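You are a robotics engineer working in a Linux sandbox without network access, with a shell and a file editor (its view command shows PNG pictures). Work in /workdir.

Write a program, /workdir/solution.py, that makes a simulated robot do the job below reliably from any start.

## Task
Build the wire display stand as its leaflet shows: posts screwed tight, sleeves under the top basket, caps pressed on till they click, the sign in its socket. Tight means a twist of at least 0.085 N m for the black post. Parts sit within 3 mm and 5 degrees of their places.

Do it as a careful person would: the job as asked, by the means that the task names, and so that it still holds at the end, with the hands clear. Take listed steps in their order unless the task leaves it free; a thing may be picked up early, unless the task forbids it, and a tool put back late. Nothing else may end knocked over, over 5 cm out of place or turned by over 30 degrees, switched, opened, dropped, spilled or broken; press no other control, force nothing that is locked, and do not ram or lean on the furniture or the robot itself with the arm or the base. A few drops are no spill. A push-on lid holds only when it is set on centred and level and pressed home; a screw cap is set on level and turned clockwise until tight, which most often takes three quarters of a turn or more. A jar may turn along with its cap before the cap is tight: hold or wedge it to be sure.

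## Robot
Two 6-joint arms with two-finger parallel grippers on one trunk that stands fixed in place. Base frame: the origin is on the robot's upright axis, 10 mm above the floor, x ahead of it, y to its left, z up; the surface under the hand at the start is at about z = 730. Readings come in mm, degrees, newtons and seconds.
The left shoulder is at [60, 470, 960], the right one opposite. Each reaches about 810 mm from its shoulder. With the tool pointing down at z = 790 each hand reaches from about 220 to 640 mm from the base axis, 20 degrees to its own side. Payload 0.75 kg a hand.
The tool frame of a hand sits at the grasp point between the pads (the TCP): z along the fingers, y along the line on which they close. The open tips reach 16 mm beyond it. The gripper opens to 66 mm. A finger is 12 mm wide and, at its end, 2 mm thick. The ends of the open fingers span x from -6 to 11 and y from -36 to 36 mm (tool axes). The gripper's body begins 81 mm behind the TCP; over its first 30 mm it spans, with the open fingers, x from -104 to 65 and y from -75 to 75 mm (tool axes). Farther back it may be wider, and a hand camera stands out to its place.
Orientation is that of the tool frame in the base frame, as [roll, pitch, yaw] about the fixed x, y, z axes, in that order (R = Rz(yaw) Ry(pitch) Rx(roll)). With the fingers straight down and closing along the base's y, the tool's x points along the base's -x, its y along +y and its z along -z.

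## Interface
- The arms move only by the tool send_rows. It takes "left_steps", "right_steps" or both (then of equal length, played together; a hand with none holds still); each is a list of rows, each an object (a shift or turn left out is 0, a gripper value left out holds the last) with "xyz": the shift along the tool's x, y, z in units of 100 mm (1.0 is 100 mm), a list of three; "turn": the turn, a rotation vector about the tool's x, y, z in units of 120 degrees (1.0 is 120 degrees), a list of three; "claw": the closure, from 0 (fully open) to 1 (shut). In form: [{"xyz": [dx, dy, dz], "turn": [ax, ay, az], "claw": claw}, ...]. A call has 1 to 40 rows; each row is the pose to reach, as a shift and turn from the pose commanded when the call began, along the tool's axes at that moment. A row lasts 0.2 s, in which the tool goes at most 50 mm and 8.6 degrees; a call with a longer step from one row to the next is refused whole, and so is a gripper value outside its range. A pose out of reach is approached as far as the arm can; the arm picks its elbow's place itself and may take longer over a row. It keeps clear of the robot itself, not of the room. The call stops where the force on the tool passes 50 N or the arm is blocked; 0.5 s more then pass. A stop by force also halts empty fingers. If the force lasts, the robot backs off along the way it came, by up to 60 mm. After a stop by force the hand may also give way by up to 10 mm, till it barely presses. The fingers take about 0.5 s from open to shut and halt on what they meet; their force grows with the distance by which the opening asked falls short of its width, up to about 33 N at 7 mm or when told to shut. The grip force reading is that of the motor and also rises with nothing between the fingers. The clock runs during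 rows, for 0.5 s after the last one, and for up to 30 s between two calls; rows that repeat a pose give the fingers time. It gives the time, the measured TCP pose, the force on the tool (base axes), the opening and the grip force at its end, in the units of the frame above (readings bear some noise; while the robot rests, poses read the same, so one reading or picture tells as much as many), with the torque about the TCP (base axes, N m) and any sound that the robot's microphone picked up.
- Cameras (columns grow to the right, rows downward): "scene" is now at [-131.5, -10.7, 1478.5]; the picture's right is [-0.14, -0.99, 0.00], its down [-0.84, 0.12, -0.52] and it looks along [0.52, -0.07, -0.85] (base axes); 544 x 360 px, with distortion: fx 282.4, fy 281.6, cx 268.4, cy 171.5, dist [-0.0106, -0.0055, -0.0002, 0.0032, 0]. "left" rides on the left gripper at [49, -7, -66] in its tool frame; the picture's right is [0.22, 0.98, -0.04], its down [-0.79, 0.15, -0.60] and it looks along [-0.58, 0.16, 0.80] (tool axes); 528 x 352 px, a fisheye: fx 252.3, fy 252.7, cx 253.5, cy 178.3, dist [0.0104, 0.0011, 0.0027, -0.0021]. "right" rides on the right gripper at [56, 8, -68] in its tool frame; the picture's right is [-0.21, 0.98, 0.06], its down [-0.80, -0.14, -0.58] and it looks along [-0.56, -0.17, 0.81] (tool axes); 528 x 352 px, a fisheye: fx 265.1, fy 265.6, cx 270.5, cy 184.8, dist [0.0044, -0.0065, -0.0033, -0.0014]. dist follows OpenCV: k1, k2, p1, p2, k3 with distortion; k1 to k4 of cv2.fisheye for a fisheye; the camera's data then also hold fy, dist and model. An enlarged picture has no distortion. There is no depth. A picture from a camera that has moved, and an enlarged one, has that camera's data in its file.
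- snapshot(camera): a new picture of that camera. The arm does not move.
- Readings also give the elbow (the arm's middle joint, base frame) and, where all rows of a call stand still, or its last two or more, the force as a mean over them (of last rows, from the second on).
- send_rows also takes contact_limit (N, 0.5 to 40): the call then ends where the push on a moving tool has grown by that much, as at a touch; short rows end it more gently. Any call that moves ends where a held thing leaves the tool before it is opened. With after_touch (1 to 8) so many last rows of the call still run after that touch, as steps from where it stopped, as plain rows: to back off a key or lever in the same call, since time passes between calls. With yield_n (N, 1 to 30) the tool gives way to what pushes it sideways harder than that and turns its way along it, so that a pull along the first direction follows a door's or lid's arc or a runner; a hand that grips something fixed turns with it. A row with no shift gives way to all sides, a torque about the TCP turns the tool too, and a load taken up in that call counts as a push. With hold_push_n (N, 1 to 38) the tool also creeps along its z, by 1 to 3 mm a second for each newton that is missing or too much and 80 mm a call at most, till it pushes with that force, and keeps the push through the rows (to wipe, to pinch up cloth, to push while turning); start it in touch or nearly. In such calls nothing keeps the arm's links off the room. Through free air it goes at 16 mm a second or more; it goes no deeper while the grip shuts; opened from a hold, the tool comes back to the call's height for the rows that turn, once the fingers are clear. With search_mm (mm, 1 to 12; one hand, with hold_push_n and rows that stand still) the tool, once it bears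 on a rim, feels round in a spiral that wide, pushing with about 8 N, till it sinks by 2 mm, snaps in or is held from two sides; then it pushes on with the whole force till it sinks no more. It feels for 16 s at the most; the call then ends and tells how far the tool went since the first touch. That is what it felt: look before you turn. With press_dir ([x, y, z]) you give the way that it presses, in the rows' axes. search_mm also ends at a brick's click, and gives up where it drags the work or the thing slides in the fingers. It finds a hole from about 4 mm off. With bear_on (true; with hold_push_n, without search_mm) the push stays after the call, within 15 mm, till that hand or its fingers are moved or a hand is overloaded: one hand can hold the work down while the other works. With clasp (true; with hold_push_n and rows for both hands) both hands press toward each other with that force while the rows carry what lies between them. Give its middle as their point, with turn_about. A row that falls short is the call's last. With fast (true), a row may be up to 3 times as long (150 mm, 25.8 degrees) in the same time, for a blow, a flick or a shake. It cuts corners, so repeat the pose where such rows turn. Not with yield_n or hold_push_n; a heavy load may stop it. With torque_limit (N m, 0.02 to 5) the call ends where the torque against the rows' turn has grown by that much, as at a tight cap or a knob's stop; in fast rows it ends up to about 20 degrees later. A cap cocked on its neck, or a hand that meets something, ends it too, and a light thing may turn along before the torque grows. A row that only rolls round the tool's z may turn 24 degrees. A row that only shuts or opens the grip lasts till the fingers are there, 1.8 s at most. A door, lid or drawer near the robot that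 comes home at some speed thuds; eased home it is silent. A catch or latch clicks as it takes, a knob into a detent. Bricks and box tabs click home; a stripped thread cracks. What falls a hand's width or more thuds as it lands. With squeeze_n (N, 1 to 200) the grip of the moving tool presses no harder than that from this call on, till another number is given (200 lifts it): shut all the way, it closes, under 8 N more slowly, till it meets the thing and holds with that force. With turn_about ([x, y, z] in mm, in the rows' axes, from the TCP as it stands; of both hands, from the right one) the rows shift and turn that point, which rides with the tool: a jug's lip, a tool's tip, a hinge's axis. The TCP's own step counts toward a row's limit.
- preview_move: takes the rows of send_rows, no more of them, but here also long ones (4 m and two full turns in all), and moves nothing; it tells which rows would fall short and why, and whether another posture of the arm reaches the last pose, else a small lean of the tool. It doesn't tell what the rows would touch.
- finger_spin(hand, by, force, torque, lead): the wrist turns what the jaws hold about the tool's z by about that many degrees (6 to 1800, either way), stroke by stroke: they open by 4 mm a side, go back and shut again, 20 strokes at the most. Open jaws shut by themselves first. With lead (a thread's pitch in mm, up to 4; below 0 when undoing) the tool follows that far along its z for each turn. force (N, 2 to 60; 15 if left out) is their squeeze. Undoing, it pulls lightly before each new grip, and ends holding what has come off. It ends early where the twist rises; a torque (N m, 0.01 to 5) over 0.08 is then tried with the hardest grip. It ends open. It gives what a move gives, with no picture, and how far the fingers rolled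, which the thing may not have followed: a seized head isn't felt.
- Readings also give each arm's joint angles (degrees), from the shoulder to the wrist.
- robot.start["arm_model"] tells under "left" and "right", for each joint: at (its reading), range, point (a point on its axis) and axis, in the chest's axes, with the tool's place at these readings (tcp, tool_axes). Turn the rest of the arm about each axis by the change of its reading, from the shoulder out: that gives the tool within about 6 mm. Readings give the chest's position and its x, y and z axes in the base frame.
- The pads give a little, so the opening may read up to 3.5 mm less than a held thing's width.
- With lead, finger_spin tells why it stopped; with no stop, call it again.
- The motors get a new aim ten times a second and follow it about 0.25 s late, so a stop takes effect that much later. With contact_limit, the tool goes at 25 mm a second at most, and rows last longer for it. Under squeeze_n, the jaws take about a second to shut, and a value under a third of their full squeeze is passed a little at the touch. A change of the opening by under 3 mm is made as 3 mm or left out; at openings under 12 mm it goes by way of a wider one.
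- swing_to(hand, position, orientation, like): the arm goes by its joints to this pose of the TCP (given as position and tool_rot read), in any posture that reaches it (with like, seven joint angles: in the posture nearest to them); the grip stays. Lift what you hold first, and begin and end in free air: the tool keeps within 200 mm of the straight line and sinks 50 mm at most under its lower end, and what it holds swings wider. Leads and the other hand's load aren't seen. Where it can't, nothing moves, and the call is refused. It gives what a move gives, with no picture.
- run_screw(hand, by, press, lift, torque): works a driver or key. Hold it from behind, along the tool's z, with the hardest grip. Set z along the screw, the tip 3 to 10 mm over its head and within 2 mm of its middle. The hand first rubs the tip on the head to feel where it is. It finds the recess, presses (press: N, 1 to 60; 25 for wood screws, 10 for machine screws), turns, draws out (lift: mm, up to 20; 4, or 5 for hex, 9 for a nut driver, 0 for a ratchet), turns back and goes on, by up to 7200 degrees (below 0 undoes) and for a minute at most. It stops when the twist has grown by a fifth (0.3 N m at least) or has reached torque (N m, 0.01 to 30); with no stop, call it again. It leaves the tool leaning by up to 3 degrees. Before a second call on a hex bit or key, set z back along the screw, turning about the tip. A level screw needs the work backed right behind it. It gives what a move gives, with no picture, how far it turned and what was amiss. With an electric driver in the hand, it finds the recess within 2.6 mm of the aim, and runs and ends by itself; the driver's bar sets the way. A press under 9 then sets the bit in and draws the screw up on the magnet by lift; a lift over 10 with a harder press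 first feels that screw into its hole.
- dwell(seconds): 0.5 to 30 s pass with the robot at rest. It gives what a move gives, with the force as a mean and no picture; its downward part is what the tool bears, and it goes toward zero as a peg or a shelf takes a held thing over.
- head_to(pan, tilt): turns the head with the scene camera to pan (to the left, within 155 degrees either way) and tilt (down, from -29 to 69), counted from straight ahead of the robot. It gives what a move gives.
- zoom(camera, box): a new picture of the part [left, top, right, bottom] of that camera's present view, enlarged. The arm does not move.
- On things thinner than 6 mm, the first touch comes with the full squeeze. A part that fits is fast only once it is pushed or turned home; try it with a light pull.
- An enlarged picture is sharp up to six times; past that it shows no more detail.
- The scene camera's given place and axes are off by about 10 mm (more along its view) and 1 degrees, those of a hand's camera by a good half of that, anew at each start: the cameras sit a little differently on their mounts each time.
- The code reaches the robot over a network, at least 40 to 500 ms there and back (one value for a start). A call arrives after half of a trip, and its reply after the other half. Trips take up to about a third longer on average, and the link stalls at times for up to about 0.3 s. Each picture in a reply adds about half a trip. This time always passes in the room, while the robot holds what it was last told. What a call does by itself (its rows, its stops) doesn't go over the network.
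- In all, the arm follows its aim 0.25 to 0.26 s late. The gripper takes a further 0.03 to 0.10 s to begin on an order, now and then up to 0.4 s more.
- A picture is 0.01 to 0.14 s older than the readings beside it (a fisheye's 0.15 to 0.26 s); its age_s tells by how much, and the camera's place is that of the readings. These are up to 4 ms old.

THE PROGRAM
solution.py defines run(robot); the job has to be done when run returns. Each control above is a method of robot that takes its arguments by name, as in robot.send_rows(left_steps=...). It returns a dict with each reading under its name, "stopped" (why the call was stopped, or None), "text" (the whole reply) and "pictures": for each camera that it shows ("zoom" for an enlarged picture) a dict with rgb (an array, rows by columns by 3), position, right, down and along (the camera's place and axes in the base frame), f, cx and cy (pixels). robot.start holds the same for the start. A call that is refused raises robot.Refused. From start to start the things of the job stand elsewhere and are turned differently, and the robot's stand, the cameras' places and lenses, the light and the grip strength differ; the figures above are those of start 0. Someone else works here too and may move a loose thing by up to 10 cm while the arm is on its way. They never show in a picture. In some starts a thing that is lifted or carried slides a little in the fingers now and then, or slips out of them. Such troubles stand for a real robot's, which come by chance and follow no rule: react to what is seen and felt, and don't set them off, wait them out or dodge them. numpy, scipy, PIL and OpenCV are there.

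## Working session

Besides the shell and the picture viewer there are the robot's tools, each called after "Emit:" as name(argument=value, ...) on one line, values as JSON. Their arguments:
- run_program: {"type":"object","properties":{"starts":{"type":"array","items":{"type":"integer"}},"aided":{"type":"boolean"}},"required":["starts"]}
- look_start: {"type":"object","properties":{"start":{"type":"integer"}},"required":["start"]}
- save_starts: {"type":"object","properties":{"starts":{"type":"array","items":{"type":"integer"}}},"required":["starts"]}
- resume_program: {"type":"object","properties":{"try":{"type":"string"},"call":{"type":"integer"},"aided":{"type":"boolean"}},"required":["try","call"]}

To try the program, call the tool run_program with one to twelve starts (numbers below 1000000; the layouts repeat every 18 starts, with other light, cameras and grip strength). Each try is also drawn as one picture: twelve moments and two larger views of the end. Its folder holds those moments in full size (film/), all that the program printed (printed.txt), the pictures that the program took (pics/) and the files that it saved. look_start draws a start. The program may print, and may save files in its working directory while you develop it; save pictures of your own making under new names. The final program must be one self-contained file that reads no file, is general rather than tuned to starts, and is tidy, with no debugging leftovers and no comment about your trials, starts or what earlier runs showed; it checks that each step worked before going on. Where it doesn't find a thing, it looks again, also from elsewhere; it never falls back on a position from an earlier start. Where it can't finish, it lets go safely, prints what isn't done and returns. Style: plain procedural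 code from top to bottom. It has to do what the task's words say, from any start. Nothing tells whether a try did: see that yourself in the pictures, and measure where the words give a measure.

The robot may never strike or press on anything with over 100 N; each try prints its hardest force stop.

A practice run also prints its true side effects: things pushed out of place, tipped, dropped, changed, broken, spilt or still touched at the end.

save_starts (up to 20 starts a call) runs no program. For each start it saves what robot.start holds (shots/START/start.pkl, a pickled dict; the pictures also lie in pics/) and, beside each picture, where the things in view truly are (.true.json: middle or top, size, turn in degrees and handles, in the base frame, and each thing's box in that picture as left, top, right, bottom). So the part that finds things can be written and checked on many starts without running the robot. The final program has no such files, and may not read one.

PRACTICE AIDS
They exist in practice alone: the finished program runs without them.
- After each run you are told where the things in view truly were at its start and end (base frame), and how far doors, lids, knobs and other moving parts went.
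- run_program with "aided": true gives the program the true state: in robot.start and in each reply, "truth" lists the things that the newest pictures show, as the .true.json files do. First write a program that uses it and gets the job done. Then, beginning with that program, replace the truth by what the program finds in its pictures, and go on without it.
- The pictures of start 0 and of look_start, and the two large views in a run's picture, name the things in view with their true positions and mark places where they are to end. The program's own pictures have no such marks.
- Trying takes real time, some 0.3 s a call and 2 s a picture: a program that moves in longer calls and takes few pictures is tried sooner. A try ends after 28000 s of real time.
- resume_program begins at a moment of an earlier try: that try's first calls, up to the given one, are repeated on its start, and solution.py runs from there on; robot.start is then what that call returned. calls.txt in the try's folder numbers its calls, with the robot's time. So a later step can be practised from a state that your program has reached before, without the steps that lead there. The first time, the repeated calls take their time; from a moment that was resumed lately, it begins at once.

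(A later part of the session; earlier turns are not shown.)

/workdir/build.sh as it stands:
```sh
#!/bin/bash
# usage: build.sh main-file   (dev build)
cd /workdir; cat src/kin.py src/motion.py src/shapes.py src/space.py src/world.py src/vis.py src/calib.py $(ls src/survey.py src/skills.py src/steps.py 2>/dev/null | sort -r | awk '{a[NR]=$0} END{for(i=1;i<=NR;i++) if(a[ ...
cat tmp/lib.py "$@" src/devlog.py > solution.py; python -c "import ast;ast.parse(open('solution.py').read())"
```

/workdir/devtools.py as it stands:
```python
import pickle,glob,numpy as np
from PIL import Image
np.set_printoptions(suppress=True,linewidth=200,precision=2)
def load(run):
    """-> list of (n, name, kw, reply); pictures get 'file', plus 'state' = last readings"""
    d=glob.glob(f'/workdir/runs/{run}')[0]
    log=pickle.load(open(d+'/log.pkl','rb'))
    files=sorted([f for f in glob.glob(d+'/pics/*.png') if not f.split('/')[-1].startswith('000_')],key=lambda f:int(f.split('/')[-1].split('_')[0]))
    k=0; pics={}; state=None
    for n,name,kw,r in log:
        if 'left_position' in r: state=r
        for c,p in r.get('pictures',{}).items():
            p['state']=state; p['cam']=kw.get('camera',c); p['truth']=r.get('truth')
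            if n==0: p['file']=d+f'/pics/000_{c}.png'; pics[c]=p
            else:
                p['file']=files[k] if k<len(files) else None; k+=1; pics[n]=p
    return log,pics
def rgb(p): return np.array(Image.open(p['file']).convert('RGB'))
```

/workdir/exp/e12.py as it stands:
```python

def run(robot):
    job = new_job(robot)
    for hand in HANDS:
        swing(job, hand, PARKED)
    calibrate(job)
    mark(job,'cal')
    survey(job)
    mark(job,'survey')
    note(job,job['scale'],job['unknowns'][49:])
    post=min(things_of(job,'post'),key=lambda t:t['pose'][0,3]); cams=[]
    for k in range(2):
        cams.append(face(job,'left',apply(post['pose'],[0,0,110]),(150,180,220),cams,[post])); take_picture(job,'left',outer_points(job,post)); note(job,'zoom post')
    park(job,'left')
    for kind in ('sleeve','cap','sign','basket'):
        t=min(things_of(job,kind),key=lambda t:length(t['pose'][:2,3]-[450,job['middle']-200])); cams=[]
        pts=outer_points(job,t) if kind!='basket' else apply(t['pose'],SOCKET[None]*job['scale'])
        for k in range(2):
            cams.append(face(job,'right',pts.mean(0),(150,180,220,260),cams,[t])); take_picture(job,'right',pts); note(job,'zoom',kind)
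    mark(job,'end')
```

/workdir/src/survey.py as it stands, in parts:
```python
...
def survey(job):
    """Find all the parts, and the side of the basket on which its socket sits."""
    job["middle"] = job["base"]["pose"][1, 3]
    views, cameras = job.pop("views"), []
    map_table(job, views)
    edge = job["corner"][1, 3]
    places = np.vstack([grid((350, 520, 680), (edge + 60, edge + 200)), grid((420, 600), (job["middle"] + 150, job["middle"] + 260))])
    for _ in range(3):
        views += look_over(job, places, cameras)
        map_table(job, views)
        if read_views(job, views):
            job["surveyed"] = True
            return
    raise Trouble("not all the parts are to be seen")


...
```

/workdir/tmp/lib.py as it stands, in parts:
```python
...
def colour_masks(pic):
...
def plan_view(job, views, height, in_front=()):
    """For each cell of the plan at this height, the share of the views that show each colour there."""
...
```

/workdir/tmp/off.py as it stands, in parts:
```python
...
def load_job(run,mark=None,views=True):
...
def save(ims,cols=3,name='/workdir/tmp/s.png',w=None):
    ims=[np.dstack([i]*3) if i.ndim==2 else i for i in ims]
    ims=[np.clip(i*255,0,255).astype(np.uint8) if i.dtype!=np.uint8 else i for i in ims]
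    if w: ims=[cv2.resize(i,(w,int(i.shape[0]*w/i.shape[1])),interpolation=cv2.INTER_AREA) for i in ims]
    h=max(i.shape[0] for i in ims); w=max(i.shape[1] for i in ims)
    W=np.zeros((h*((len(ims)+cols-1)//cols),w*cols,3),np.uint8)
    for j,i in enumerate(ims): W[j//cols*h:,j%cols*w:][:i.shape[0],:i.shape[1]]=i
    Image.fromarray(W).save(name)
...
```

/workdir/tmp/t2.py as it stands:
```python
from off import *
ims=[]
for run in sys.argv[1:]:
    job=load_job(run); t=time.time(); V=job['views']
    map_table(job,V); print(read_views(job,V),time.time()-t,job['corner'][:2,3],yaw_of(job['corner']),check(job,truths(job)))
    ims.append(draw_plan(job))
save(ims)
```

Emit:
run_program(starts=[2,3,4,5,6,7,8,9], aided=true)

```text
start 2: the program ran to its end; ended at 136 s after 124 calls; force stops 0; side effects: none; picture: runs/021_start2/film.png
truly, at the start (base frame, mm): stand base middle [644.0, 149.0, 769.0], turned -80.0 degrees; top basket middle [458.0, 157.0, 748.0], turned -90.0 degrees; price sign middle [548.0, -42.0, 777.0], turned -78.0 degrees; tapered sleeve middle [324.0, 61.0, 749.0], turned 34.0 degrees; tapered sleeve middle [314.0, -127.0, 749.0], turned -161.0 degrees; tapered sleeve middle [422.0, -174.0, 749.0], turned -42.0 degrees; tapered sleeve middle [530.0, -142.0, 749.0], turned 17.0 degrees; black post middle [511.0, 418.0, 814.0], turned 32.0 degrees; post cap middle [341.0, -87.0, 744.0], turned 177.0 degrees; black post middle [562.0, 401.0, 814.0], turned -151.0 degrees; black post middle [614.0, 384.0, 814.0], turned -13.0 degrees; post cap middle [356.0, -166.0, 744.0], turned -5.0 degrees; black post middle [666.0, 368.0, 814.0], turned 30.0 degrees; post cap middle [665.0, -146.0, 744.0], turned -178.0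 degrees; cork parts board middle [469.0, -59.0, 745.0], turned -78.0 degrees; post holder middle [588.0, 393.0, 752.0], turned -108.0 degrees
truly, at the end (base frame, mm): stand base middle [644.0, 149.0, 769.0], turned -80.0 degrees; top basket middle [458.0, 157.0, 748.0], turned -90.0 degrees; price sign middle [548.0, -42.0, 777.0], turned -78.0 degrees; tapered sleeve middle [324.0, 61.0, 749.0], turned 34.0 degrees; black post middle [511.0, 418.0, 814.0], turned 32.0 degrees; black post middle [562.0, 401.0, 814.0], turned -151.0 degrees; black post middle [614.0, 384.0, 814.0], turned -13.0 degrees; black post middle [666.0, 368.0, 814.0], turned 30.0 degrees; cork parts board middle [469.0, -59.0, 745.0], turned -78.0 degrees; post holder middle [588.0, 393.0, 752.0], turned -108.0 degrees; stand leaflet middle [866.0, 34.0, 862.0], turned -98.0 degrees; red tray middle [413.0, 656.0, 742.0], turned -119.0 degrees
real 159 s, cpu 20 s

start 3: the program ran to its end; ended at 146 s after 119 calls; force stops 0; side effects: none; picture: runs/021_start3/film.png
truly, at the start (base frame, mm): stand base middle [589.0, 101.0, 770.0], turned 78.0 degrees; top basket middle [398.0, 102.0, 749.0], turned -86.0 degrees; price sign middle [513.0, -143.0, 778.0], turned -97.0 degrees; tapered sleeve middle [617.0, -114.0, 750.0], turned -45.0 degrees; tapered sleeve middle [306.0, -103.0, 750.0], turned -62.0 degrees; tapered sleeve middle [392.0, -217.0, 750.0], turned -174.0 degrees; tapered sleeve middle [590.0, -203.0, 750.0], turned 126.0 degrees; black post middle [405.0, 336.0, 813.0], turned -8.0 degrees; post cap middle [443.0, -166.0, 749.0], turned 122.0 degrees; black post middle [453.0, 356.0, 813.0], turned 26.0 degrees; post cap middle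 [546.0, -64.0, 745.0], turned 93.0 degrees; black post middle [502.0, 376.0, 813.0], turned -40.0 degrees; post cap middle [417.0, -131.0, 749.0], turned 4.0 degrees; black post middle [550.0, 396.0, 813.0], turned -144.0 degrees; post cap middle [318.0, -195.0, 745.0], turned -94.0 degrees; cork parts board middle [436.0, -134.0, 746.0], turned -97.0 degrees
truly, at the end (base frame, mm): stand base middle [589.0, 101.0, 770.0], turned 78.0 degrees; top basket middle [398.0, 102.0, 749.0], turned -86.0 degrees; price sign middle [513.0, -143.0, 778.0], turned -97.0 degrees; black post middle [405.0, 336.0, 813.0], turned -8.0 degrees; post cap middle [443.0, -166.0, 749.0], turned 122.0 degrees; black post middle [453.0, 356.0, 813.0], turned 26.0 degrees; post cap middle [546.0, -64.0, 745.0], turned 93.0 degrees; black post middle [502.0, 376.0, 813.0], turned -40.0 degrees; post cap middle [417.0, -131.0, 749.0], turned 4.0 degrees; black post middle [550.0, 396.0, 813.0], turned -144.0 degrees; cork parts board middle [436.0, -134.0, 746.0], turned -97.0 degrees; post holder middle [477.0, 366.0, 753.0], turned -67.0 degrees; red tray middle [419.0, 521.0, 743.0], turned -50.0 degrees; stand leaflet middle [846.0, 89.0, 861.0], turned -97.0 degrees
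truly, parts that move: desk lamp switch slides from 0 (shut) to 2 (open) mm: -0 at the start, -0 to -0 on the way, -0 at the end
real 155 s, cpu 19 s

start 4: the program ran to its end; ended at 131 s after 117 calls; force stops 0; side effects: none; picture: runs/021_start4/film.png
truly, at the start (base frame, mm): stand base middle [592.0, 39.0, 763.0], turned -95.0 degrees; top basket middle [394.0, 22.0, 743.0], turned -87.0 degrees; price sign middle [527.0, -217.0, 771.0], turned -93.0 degrees; tapered sleeve middle [388.0, -295.0, 744.0], turned -63.0 degrees; tapered sleeve middle [663.0, -217.0, 744.0], turned -164.0 degrees; tapered sleeve middle [323.0, -246.0, 744.0], turned -85.0 degrees; tapered sleeve middle [466.0, -303.0, 744.0], turned 105.0 degrees; black post middle [438.0, 242.0, 807.0], turned -179.0 degrees; post cap middle [320.0, -297.0, 739.0], turned 75.0 degrees; black post middle [481.0, 273.0, 807.0], turned -145.0 degrees; post cap middle [315.0, -170.0, 739.0], turned -172.0 degrees; black post middle [523.0, 304.0, 807.0], turned -42.0 degrees; post cap middle [623.0, -137.0, 739.0], turned 118.0 degrees; black post middle [566.0, 335.0, 807.0], turned -60.0 degrees; post cap middle [643.0, -278.0, 739.0], turned -109.0 degrees; cork parts board middle [449.0, -214.0, 740.0], turned -93.0 degrees
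truly, at the end (base frame, mm): stand base middle [592.0, 39.0, 763.0], turned -95.0 degrees; top basket middle [394.0, 22.0, 743.0], turned -87.0 degrees; price sign middle [527.0, -217.0, 771.0], turned -93.0 degrees; tapered sleeve middle [388.0, -295.0, 744.0], turned -63.0 degrees; tapered sleeve middle [663.0, -217.0, 744.0], turned -164.0 degrees; tapered sleeve middle [323.0, -246.0, 744.0], turned -85.0 degrees; tapered sleeve middle [466.0, -303.0, 744.0], turned 105.0 degrees; black post middle [438.0, 242.0, 807.0], turned -179.0 degrees; post cap middle [320.0, -297.0, 739.0], turned 75.0 degrees; black post middle [481.0, 273.0, 807.0], turned -145.0 degrees; post cap middle [315.0, -170.0, 739.0], turned -172.0 degrees; black post middle [523.0, 304.0, 807.0], turned -42.0 degrees; post cap middle [623.0, -137.0, 739.0], turned 118.0 degrees; black post middle [566.0, 335.0, 807.0], turned -60.0 degrees; post cap middle [643.0, -278.0, 739.0], turned -109.0 degrees; cork parts board middle [449.0, -214.0, 740.0], turned -93.0 degrees
tion.py", line 1279, in run
    cams.append(face(job,'right',pts.mean(0),(150,180,220,260),cams,[t])); take_picture(job,'right',pts); note(job,'zoom',kind)
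                ~~~~^^^^^^^^^^^^^^^^^^^^^^^^^^^^^^^^^^^^^^^^^^^^^^^^^^^^
  File "solution.py", line 913, in face
    raise Trouble("the %s hand finds no place to look from" % hand)
<run_path>.Trouble: the right hand finds no place to look from

real 145 s, cpu 23 s

start 5: the program ran to its end; ended at 171 s after 134 calls; force stops 0; side effects: none; picture: runs/021_start5/film.png
truly, at the start (base frame, mm): stand base middle [605.0, -51.0, 775.0], turned -80.0 degrees; top basket middle [426.0, -1.0, 754.0], turned -77.0 degrees; price sign middle [542.0, -268.0, 783.0], turned -100.0 degrees; tapered sleeve middle [462.0, -346.0, 755.0], turned 83.0 degrees; tapered sleeve middle [684.0, -296.0, 755.0], turned 65.0 degrees; tapered sleeve middle [488.0, -147.0, 755.0], turned -148.0 degrees; tapered sleeve middle [325.0, -326.0, 755.0], turned 180.0 degrees; black post middle [514.0, 192.0, 818.0], turned -165.0 degrees; post cap middle [568.0, -334.0, 750.0], turned -104.0 degrees; black post middle [567.0, 190.0, 818.0], turned -83.0 degrees; post cap middle [396.0, -345.0, 750.0], turned 24.0 degrees; black post middle [620.0, 188.0, 818.0], turned -84.0 degrees; post cap middle [425.0, -157.0, 750.0], turned -3.0 degrees; black post middle [673.0, 185.0, 818.0], turned 165.0 degrees; post cap middle [617.0, -278.0, 750.0], turned 30.0 degrees; price block middle [410.0, 586.0, 763.0], turned -45.0 degrees
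truly, at the end (base frame, mm): stand base middle [605.0, -51.0, 775.0], turned -80.0 degrees; top basket middle [426.0, -1.0, 754.0], turned -77.0 degrees; price sign middle [542.0, -268.0, 783.0], turned -100.0 degrees; tapered sleeve middle [684.0, -296.0, 755.0], turned 65.0 degrees; tapered sleeve middle [488.0, -147.0, 755.0], turned -148.0 degrees; black post middle [514.0, 192.0, 818.0], turned -165.0 degrees; black post middle [567.0, 190.0, 818.0], turned -83.0 degrees; black post middle [620.0, 188.0, 818.0], turned -84.0 degrees; black post middle [673.0, 185.0, 818.0], turned 165.0 degrees; post holder middle [594.0, 189.0, 758.0], turned -92.0 degrees; cork parts board middle [466.0, -254.0, 751.0], turned -100.0 degrees; red tray middle [438.0, 415.0, 748.0], turned -96.0 degrees; stand leaflet middle [842.0, -128.0, 886.0], turned -94.0 degrees; price block middle [410.0, 586.0, 763.0], turned -45.0 degrees; folded orange t-shirt middle [610.0, 488.0, 772.0]; folded orange t-shirt middle [619.0, 487.0, 752.0]
real 169 s, cpu 21 s

start 6: the program ran to its end; ended at 133 s after 122 calls; force stops 0; side effects: none; picture: runs/021_start6/film.png
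truly, at the start (base frame, mm): stand base middle [602.0, 71.0, 762.0], turned -87.0 degrees; top basket middle [431.0, 77.0, 742.0], turned 100.0 degrees; price sign middle [576.0, -156.0, 770.0], turned -103.0 degrees; tapered sleeve middle [354.0, -165.0, 743.0], turned -109.0 degrees; tapered sleeve middle [412.0, -213.0, 743.0], turned 171.0 degrees; tapered sleeve middle [685.0, -139.0, 743.0], turned 128.0 degrees; tapered sleeve middle [420.0, -268.0, 743.0], turned -163.0 degrees; black post middle [414.0, 351.0, 805.0], turned 29.0 degrees; post cap middle [360.0, -111.0, 738.0], turned 45.0 degrees; black post middle [454.0, 318.0, 805.0], turned -62.0 degrees; post cap middle [366.0, -270.0, 738.0], turned 82.0 degrees; black post middle [494.0, 285.0, 805.0], turned 71.0 degrees; post cap middle [536.0, -234.0, 738.0], turned -126.0 degrees; black post middle [534.0, 252.0, 805.0], turned -17.0 degrees; post cap middle [340.0, 38.0, 738.0], turned 117.0 degrees; cork parts board middle [501.0, -139.0, 739.0], turned -103.0 degrees
truly, at the end (base frame, mm): stand base middle [602.0, 71.0, 762.0], turned -87.0 degrees; top basket middle [431.0, 77.0, 742.0], turned 100.0 degrees; price sign middle [576.0, -156.0, 770.0], turned -103.0 degrees; black post middle [414.0, 351.0, 805.0], turned 29.0 degrees; black post middle [454.0, 318.0, 805.0], turned -62.0 degrees; black post middle [494.0, 285.0, 805.0], turned 71.0 degrees; black post middle [534.0, 252.0, 805.0], turned -17.0 degrees; post cap middle [340.0, 38.0, 738.0], turned 117.0 degrees; cork parts board middle [501.0, -139.0, 739.0], turned -103.0 degrees; post holder middle [474.0, 301.0, 746.0], turned -129.0 degrees; red tray middle [355.0, 492.0, 736.0], turned -114.0 degrees; price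 block middle [323.0, 636.0, 751.0], turned -84.0 degrees; folded orange t-shirt middle [580.0, 526.0, 760.0]; folded orange t-shirt middle [586.0, 531.0, 740.0]
real 157 s, cpu 20 s

start 7: the program ran to its end; ended at 207 s after 175 calls; force stops 0; side effects: none; picture: runs/021_start7/film.png
truly, at the start (base frame, mm): stand base middle [601.0, 92.0, 778.0], turned -78.0 degrees; top basket middle [435.0, 39.0, 757.0], turned -86.0 degrees; price sign middle [539.0, -153.0, 785.0], turned -83.0 degrees; tapered sleeve middle [504.0, -241.0, 758.0], turned 87.0 degrees; tapered sleeve middle [653.0, -181.0, 758.0], turned -116.0 degrees; tapered sleeve middle [496.0, -191.0, 762.0], turned 28.0 degrees; black post middle [382.0, 280.0, 820.0], turned -169.0 degrees; post cap middle [416.0, -146.0, 757.0], turned 98.0 degrees; black post middle [433.0, 291.0, 820.0], turned -35.0 degrees; post cap middle [607.0, -90.0, 754.0], turned 64.0 degrees; black post middle [484.0, 301.0, 820.0], turned 51.0 degrees; post cap middle [336.0, -159.0, 754.0], turned -94.0 degrees; black post middle [534.0, 312.0, 820.0], turned -102.0 degrees; post cap middle [433.0, -230.0, 754.0], turned 136.0 degrees; cork parts board middle [475.0, -152.0, 754.0], turned -85.0 degrees; desk lamp middle [574.0, -458.0, 1134.0], turned -50.0 degrees
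truly, at the end (base frame, mm): stand base middle [601.0, 92.0, 778.0], turned -78.0 degrees; top basket middle [435.0, 39.0, 757.0], turned -86.0 degrees; price sign middle [539.0, -153.0, 785.0], turned -83.0 degrees; tapered sleeve middle [504.0, -241.0, 758.0], turned 87.0 degrees; tapered sleeve middle [653.0, -181.0, 758.0], turned -116.0 degrees; tapered sleeve middle [496.0, -191.0, 762.0], turned 28.0 degrees; tapered sleeve middle [590.0, -168.0, 760.0], turned 6.0 degrees; black post middle [382.0, 280.0, 820.0], turned -169.0 degrees; black post middle [433.0, 291.0, 820.0], turned -35.0 degrees; post cap middle [607.0, -90.0, 754.0], turned 64.0 degrees; black post middle [484.0, 301.0, 820.0], turned 51.0 degrees; black post middle [534.0, 312.0, 820.0], turned -102.0 degrees; post cap middle [433.0, -230.0, 754.0], turned 136.0 degrees; cork parts board middle [475.0, -152.0, 754.0], turned -85.0 degrees; post holder middle [458.0, 296.0, 761.0], turned -78.0 degrees; red tray middle [367.0, 482.0, 752.0], turned -88.0 degrees
truly, parts that move: desk lamp switch slides from 0 (shut) to 2 (open) mm: -0 at the start, -0 to -0 on the way, -0 at the end
real 217 s, cpu 33 s

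start 8: the program ran to its end; ended at 153 s after 124 calls; force stops 0; side effects: none; picture: runs/021_start8/film.png
truly, at the start (base frame, mm): stand base middle [624.0, -133.0, 774.0], turned -98.0 degrees; top basket middle [451.0, -103.0, 753.0], turned -94.0 degrees; price sign middle [555.0, -322.0, 782.0], turned -98.0 degrees; tapered sleeve middle [342.0, -285.0, 754.0], turned 75.0 degrees; tapered sleeve middle [489.0, -424.0, 754.0], turned 49.0 degrees; tapered sleeve middle [653.0, -294.0, 754.0], turned 147.0 degrees; tapered sleeve middle [643.0, -354.0, 754.0], turned 114.0 degrees; black post middle [444.0, 98.0, 817.0], turned -13.0 degrees; post cap middle [562.0, -371.0, 753.0], turned -111.0 degrees; black post middle [495.0, 86.0, 817.0], turned -84.0 degrees; post cap middle [344.0, -398.0, 749.0], turned -33.0 degrees; black post middle [546.0, 74.0, 817.0], turned -103.0 degrees; post cap middle [348.0, -140.0, 749.0], turned -101.0 degrees; black post middle [597.0, 62.0, 817.0], turned 24.0 degrees; post cap middle [559.0, -432.0, 749.0], turned -43.0 degrees; post holder middle [521.0, 80.0, 757.0], turned -103.0 degrees
truly, at the end (base frame, mm): stand base middle [624.0, -133.0, 774.0], turned -98.0 degrees; top basket middle [451.0, -103.0, 753.0], turned -94.0 degrees; price sign middle [555.0, -322.0, 782.0], turned -98.0 degrees; tapered sleeve middle [342.0, -285.0, 754.0], turned 75.0 degrees; tapered sleeve middle [489.0, -424.0, 754.0], turned 49.0 degrees; tapered sleeve middle [653.0, -294.0, 754.0], turned 147.0 degrees; tapered sleeve middle [643.0, -354.0, 754.0], turned 114.0 degrees; black post middle [444.0, 98.0, 817.0], turned -13.0 degrees; post cap middle [562.0, -371.0, 753.0], turned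 -111.0 degrees; black post middle [495.0, 86.0, 817.0], turned -84.0 degrees; black post middle [546.0, 74.0, 817.0], turned -103.0 degrees; post cap middle [348.0, -140.0, 749.0], turned -101.0 degrees; black post middle [597.0, 62.0, 817.0], turned 24.0 degrees; post cap middle [559.0, -432.0, 749.0], turned -43.0 degrees; cork parts board middle [479.0, -311.0, 750.0], turned -98.0 degrees; desk lamp middle [536.0, -580.0, 1130.0], turned -141.0 degrees
tion.py", line 1279, in run
    cams.append(face(job,'right',pts.mean(0),(150,180,220,260),cams,[t])); take_picture(job,'right',pts); note(job,'zoom',kind)
                ~~~~^^^^^^^^^^^^^^^^^^^^^^^^^^^^^^^^^^^^^^^^^^^^^^^^^^^^
  File "solution.py", line 913, in face
    raise Trouble("the %s hand finds no place to look from" % hand)
<run_path>.Trouble: the right hand finds no place to look from

real 167 s, cpu 24 s

start 9: the program ran to its end; ended at 164 s after 133 calls; force stops 0; side effects: none; picture: runs/021_start9/film.png
truly, at the start (base frame, mm): stand base middle [607.0, 82.0, 779.0], turned -79.0 degrees; top basket middle [425.0, 115.0, 759.0], turned -95.0 degrees; price sign middle [528.0, -160.0, 787.0], turned -102.0 degrees; tapered sleeve middle [675.0, -158.0, 760.0], turned 15.0 degrees; tapered sleeve middle [465.0, -107.0, 763.0], turned -62.0 degrees; tapered sleeve middle [495.0, -244.0, 760.0], turned 163.0 degrees; tapered sleeve middle [473.0, -163.0, 763.0], turned -86.0 degrees; black post middle [467.0, 373.0, 822.0], turned -17.0 degrees; post cap middle [407.0, -34.0, 755.0], turned 89.0 degrees; black post middle [515.0, 352.0, 822.0], turned 132.0 degrees; post cap middle [314.0, -240.0, 755.0], turned 38.0 degrees; black post middle [563.0, 331.0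, 822.0], turned -126.0 degrees; post cap middle [357.0, -231.0, 755.0], turned 128.0 degrees; black post middle [610.0, 310.0, 822.0], turned -36.0 degrees; post cap middle [318.0, -142.0, 755.0], turned -19.0 degrees; cork parts board middle [453.0, -144.0, 756.0], turned -102.0 degrees
truly, at the end (base frame, mm): stand base middle [607.0, 82.0, 779.0], turned -79.0 degrees; top basket middle [429.0, 190.0, 759.0], turned -95.0 degrees; price sign middle [528.0, -160.0, 787.0], turned -102.0 degrees; tapered sleeve middle [675.0, -158.0, 760.0], turned 15.0 degrees; tapered sleeve middle [473.0, -163.0, 763.0], turned -86.0 degrees; black post middle [467.0, 373.0, 822.0], turned -17.0 degrees; post cap middle [407.0, -34.0, 755.0], turned 89.0 degrees; black post middle [515.0, 352.0, 822.0], turned 132.0 degrees; black post middle [563.0, 331.0, 822.0], turned -126.0 degrees; black post middle [610.0, 310.0, 822.0], turned -36.0 degrees; cork parts board middle [453.0, -144.0, 756.0], turned -102.0 degrees; post holder middle [539.0, 342.0, 763.0], turned -114.0 degrees; red tray middle [370.0, 559.0, 753.0], turned -101.0 degrees; stand leaflet middle [819.0, 32.0, 870.0], turned -95.0 degrees; price block middle [409.0, 671.0, 766.0], turned -123.0 degrees
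real 180 s, cpu 21 s
```

```bash
cd /workdir && for s in 2 3 4 5 6 7 8 9; do echo "== $s"; grep -E "shelves|cal |found|socket|stop|refus|reach" runs/021_start$s/notes.txt | cut -c1-110 | sed 's/found //' | tr '\n' '|'; echo; done; cat > tmp/t3.py <<'E'
from off import *
job=load_job('021_start9',views=False); last=None
for n,name,kw,r in job['log']:
    if 'right_position' in r: st=r
    for t in r.get('truth') or []:
        if t['name']=='top basket' and t['centre']!=last: print(n,t['centre'],st['left_position'],st['right_position'], 'before', pn if last else 0); last=t['centre']
        if t['name']=='top basket': pn=n
for n,name,kw,r in job['log'][108:]:
    if 'right_position' in r: print(n,r[kw.get('hand','left')+'_position'],end=' ')
E
python tmp/t3.py
```

```text
== 2
4 shelves [(0.82, 384), (0.9, 548)]|40 cal left 11 18 [0.18 1.66 0.06 0.39 0.33 1.35] [ 0.02 -0.09 -0.38 -0.69 -1.64 -0.21]|74 cal right 11 18 [0.1  0.13 0.06 0.61 0.31 0.46] [ 0.15  0.13 -0.05 -1.49 -0.83 -2.41]|98 sign [0.27]|98 post [0.34, 0.3, 0.29, 0.27]|98 sleeve [0.63, 0.61, 0.46, 0.45]|98 cap [0.77, 0.64, 0.61, 0.56, 0.5]|98 socket [0.47 0.05]|
== 3
4 shelves [(0.89, 528), (0.92, 331)]|35 cal left 10 15 [0.32 0.29 0.06 0.37 0.64 1.1 ] [-0.03 -0.   -0.1   3.5   0.77  0.06]|71 cal right 10 16 [0.21 2.02 0.08 0.51 0.42 1.46] [ 0.23  0.3   0.5  -0.88  0.1  -0.57]|96 sign [0.71]|96 post [0.69, 0.57, 0.53, 0.48]|96 sleeve [0.83, 0.71, 0.52, 0.48, 0.34]|96 cap [0.78, 0.77, 0.6, 0.52]|96 socket [0.53 0.12]|
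== 4
4 shelves [(0.89, 429), (0.95, 425)]|40 cal left 10 16 [0.19 0.35 0.11 0.75 0.95 0.9 ] [ 0.03  0.37 -0.23 -2.66  1.55 -0.55]|74 cal right 10 15 [0.08 0.16 0.07 0.51 0.37 0.5 ] [ 0.4   0.16 -0.57 -0.67  0.6  -0.39]|100 sign [0.3]|100 post [0.62, 0.52, 0.5, 0.42]|100 sleeve [0.74, 0.45, 0.43, 0.42, 0.38]|100 cap [0.82, 0.79, 0.77, 0.68, 0.44]|100 socket [0.83 0.18]|
== 5
4 shelves [(0.81, 250), (0.91, 395)]|49 cal left 12 15 [0.27 0.18 0.14 1.14 0.68 0.93] [-0.03 -0.27 -0.47  2.71  0.17  0.03]|88 cal right 10 18 [0.11 0.14 0.1  0.5  0.37 0.4 ] [ 0.99  0.2  -0.2  -2.87 -0.31 -1.12]|111 sign [0.51]|111 post [0.42, 0.37, 0.28, 0.26]|111 sleeve [0.76, 0.66, 0.62, 0.56]|111 cap [0.77, 0.74, 0.73, 0.66]|111 socket [0.42 0.22]|
== 6
4 shelves [(0.8, 481), (0.92, 416)]|39 cal left 10 16 [0.24 0.33 0.32 0.65 0.88 0.63] [-0.02  0.38 -0.79  2.88 -2.51  3.87]|77 cal right 10 19 [0.26 0.38 0.31 1.05 0.73 0.67] [-1.38 -0.4   0.11  1.82  0.38 -1.39]|101 sign [0.22]|101 post [0.67, 0.59, 0.55, 0.31]|101 sleeve [0.69, 0.5, 0.4, 0.39]|101 cap [0.72, 0.65, 0.58, 0.43]|101 socket [0.04 0.62]|
== 7
4 shelves [(0.89, 564), (0.87, 665)]|38 cal left 10 18 [0.14 0.16 0.1  0.72 0.4  0.49] [-0.02 -0.29 -0.1   1.44  0.73 -0.14]|76 cal right 10 16 [0.26 0.72 0.09 0.67 0.36 0.85] [ 0.7  -0.57  0.13 -0.25 -1.77 -0.97]|99 sign [0.41]|99 post [0.52, 0.52, 0.4, 0.3]|99 sleeve [0.53, 0.32]|99 cap [0.67, 0.62, 0.3]|99 socket [0.5  0.19]|124 sign [0.32]|124 post [0.59, 0.55, 0.53, 0.41]|124 sleeve [0.65, 0.56, 0.37]|124 cap [0.71, 0.67, 0.45, 0.43]|124 socket [0.51 0.19]|151 sign [0.35]|151 post [0.6, 0.56, 0.49, 0.49]|151 sleeve [0.64, 0.6, 0.44, 0.43]|151 cap [0.73, 0.67, 0.51, 0.48]|151 socket [0.53 0.16]|
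== 8
4 shelves [(0.1, 63), (0.78, 472)]|6 shelves [(0.12, 58), (0.86, 509)]|10 shelves [(0.13, 59), (0.32, 54)]|12 shelves [(0.19, 44), (0.92, 519)]|16 shelves [(0.7, 258), (0.71, 295)]|48 cal left 10 13 [0.07 0.15 0.05 0.2  0.19 0.21] [ 0.01  0.23 -0.26  0.55 -0.97  1.48]|84 cal right 13 14 [0.2  0.21 0.18 0.3  0.32 0.54] [-1.32 -0.85  0.88  3.49 -0.96  2.44]|109 sign [0.25]|109 post [0.47, 0.4, 0.39, 0.36]|109 sleeve [0.76, 0.7, 0.63, 0.55, 0.31, 0.3]|109 cap [0.85, 0.8, 0.66, 0.45]|109 socket [0.54 0.1 ]|
== 9
4 shelves [(0.7, 444), (0.85, 393)]|40 cal left 10 15 [0.13 0.2  0.06 0.47 0.21 0.48] [ 0.02  0.41 -0.5  -3.99  0.92 -1.28]|85 cal right 12 19 [0.42 0.57 0.31 1.65 1.34 0.98] [ 0.11 -0.19 -0.18  0.32  0.28 -0.53]|109 sign [0.43]|109 post [0.49, 0.37, 0.35, 0.27]|109 sleeve [0.55, 0.55, 0.52, 0.46, 0.39]|109 cap [0.65, 0.6, 0.53, 0.44, 0.34]|109 socket [0.55 0.08]|
0 [425.0, 115.0, 759.0] [389.5, 147.8, 977.8] [375.3, -180.9, 978.4] before 0
130 [428.0, 179.0, 759.0] [303.5, 325.2, 1019.2] [472.3, 70.7, 829.4] before 129
131 [429.0, 190.0, 759.0] [303.5, 325.2, 1019.2] [472.3, 70.7, 829.4] before 130
108 [567.3, 337.3, 959.5] 110 [488.3, 377.4, 951.7] 112 [446.9, 366.3, 925.4] 114 [303.8, 325.2, 1018.7] 115 [204.3, -380.5, 1021.5] 116 [331.7, -27.3, 903.1] 117 [454.7, -117.5, 830.5] 119 [465.6, -94.5, 831.5] 121 [405.4, -15.3, 828.1] 123 [386.1, -41.6, 827.2] 125 [515.0, -159.5, 858.3] 127 [530.9, -159.1, 859.5] 129 [507.7, -18.6, 853.9] 130 [472.3, 70.7, 829.4] 132 [452.3, 79.0, 828.1] 
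```

```bash
cd /workdir
sed -i 's/views, cameras = job.pop("views"), \[\]/views, cameras = [locate_camera(job, pic) for pic in job.pop("views")], []/' src/survey.py && ./build.sh exp/e12.py && sed -i "s/job=load_job(run); t/job=load_job(run,'survey' if run>'021' else None); t/" tmp/t2.py && python tmp/t2.py 021_start{2,3,4,5,6,7,8,9} | sed 's/found //' | tr '\n' '|' | sed 's/\]|sign/]\nsign/g'
```

```text
sign [0.29]|post [0.41, 0.39, 0.38, 0.37]|sleeve [0.81, 0.71, 0.64, 0.62]|cap [0.86, 0.86, 0.84, 0.84, 0.51]|socket [0.61 0.13]|True 2.953644037246704 [ 304.09 -200.21] -2.75 base[5] basket[4] sign[6] post[10 10  7  9] sleeve[1 4 2 2] cap[3 3 5 4]
sign [0.82]|post [0.72, 0.7, 0.66, 0.53]|sleeve [0.92, 0.9, 0.78, 0.64, 0.32]|cap [0.99, 0.98, 0.94, 0.93]|socket [0.89 0.07]|True 3.334764242172241 [ 271.05 -247.56] -1.25 base[1] basket[2] sign[3] post[4 4 4 8] sleeve[7 7 4 3] cap[0 1 1 2]
sign [0.3]|post [0.65, 0.56, 0.55, 0.47]|sleeve [0.84, 0.56, 0.55, 0.44, 0.42, 0.39]|cap [0.89, 0.86, 0.82, 0.73, 0.5, 0.32]|socket [0.88 0.16]|True 2.7448325157165527 [ 285. -341.] 0.0 base[4] basket[4] sign[709] post[8 4 4 6] sleeve[ 10   7   6 854] cap[4 5 5 6]
sign [0.7]|post [0.71, 0.67, 0.61, 0.46]|sleeve [0.81, 0.79, 0.75, 0.73]|cap [0.98, 0.97, 0.94, 0.89]|socket [0.92 0.15]|True 3.4832918643951416 [ 296.28 -372.4 ] -0.7500000000000001 base[1] basket[2] sign[3] post[9 9 4 2] sleeve[6 6 3 6] cap[2 1 2 2]
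sign [0.25]|post [0.69, 0.62, 0.61, 0.44]|sleeve [0.77, 0.64, 0.52, 0.47]|cap [0.9, 0.87, 0.72, 0.53]|socket [0.75 0.04]|True 2.709195375442505 [ 324.27 -308.2 ] 2.5 base[8] basket[6] sign[2] post[ 9 11  8 14] sleeve[3 3 1 4] cap[6 3 3 3]
sign [0.4]|post [0.67, 0.64, 0.63, 0.6]|sleeve [0.69, 0.66, 0.52, 0.51]|cap [0.86, 0.72, 0.7, 0.63, 0.37]|socket [0.74 0.13]|True 4.855261564254761 [ 330.3  -290.28] 3.500000000000001 base[5] basket[3] sign[4] post[7 1 2 4] sleeve[7 8 5 6] cap[7 5 7 6]
sign [0.22]|post [0.63, 0.57, 0.45, 0.42]|sleeve [0.81, 0.74, 0.66, 0.66, 0.35]|cap [0.94, 0.93, 0.92, 0.54]|socket [0.66 0.11]|True 3.511291742324829 [ 296.53 -451.28] -5.75 base[2] basket[2] sign[651] post[3 5 3 5] sleeve[1 4 1 3] cap[2 2 2 2]
sign [0.69]|post [0.63, 0.6, 0.46, 0.38]|sleeve [0.92, 0.82, 0.81, 0.75, 0.43]|cap [0.94, 0.94, 0.93, 0.93, 0.38, 0.36]|socket [0.75 0.04]|True 3.1346843242645264 [ 273.89 -265.8 ] -2.250000000000001 base[3] basket[3] sign[6] post[8 4 4 9] sleeve[ 9  8 10  8] cap[5 5 6 5]|
```

View /workdir/tmp/s.png

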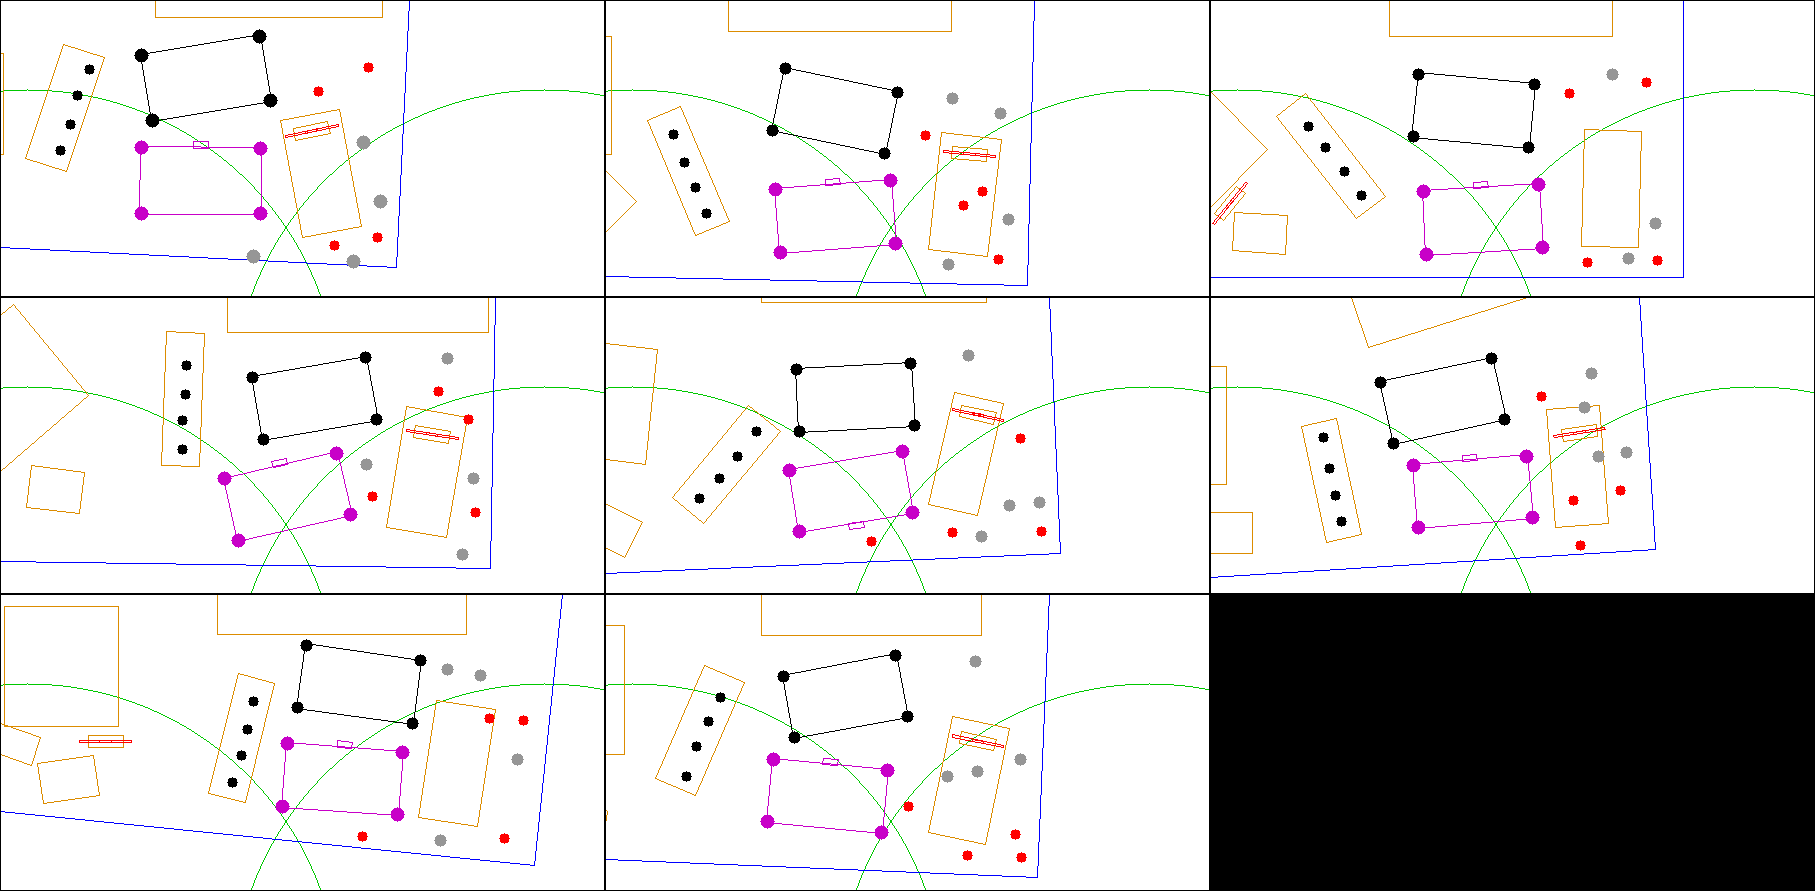

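```bash
cd /workdir && cat > tmp/t3.py <<'E'
from off import *
ims=[]
for run in ('021_start4','021_start6','021_start2'):
    job=load_job(run,'survey'); t=time.time()
    g=plan_view(job,job['views'],0); a=plan_view(job,job['views'],10); c=plan_view(job,job['views'],69); d=plan_view(job,job['views'],140); e=plan_view(job,job['views'],100)
    ims+=[g[...,0],np.dstack([a[...,2],a[...,1],0*a[...,1]]),np.dstack([c[...,2],np.minimum(d,e)[...,3],np.minimum(d,e)[...,3]])]
ims=[cv2.resize(i[::-1,::-1],None,fx=1.28,fy=1.28) for i in ims]
job=load_job('021_start4','survey')
for p in job['views'][-10:-4:2]: ims.append(p['rgb'])
for p in job['views'][-10:-4:2]: ims.append(colour_masks(p)[...,[2,1,0]])
save(ims)
E
python tmp/t3.py
```

```text
(no output)
```

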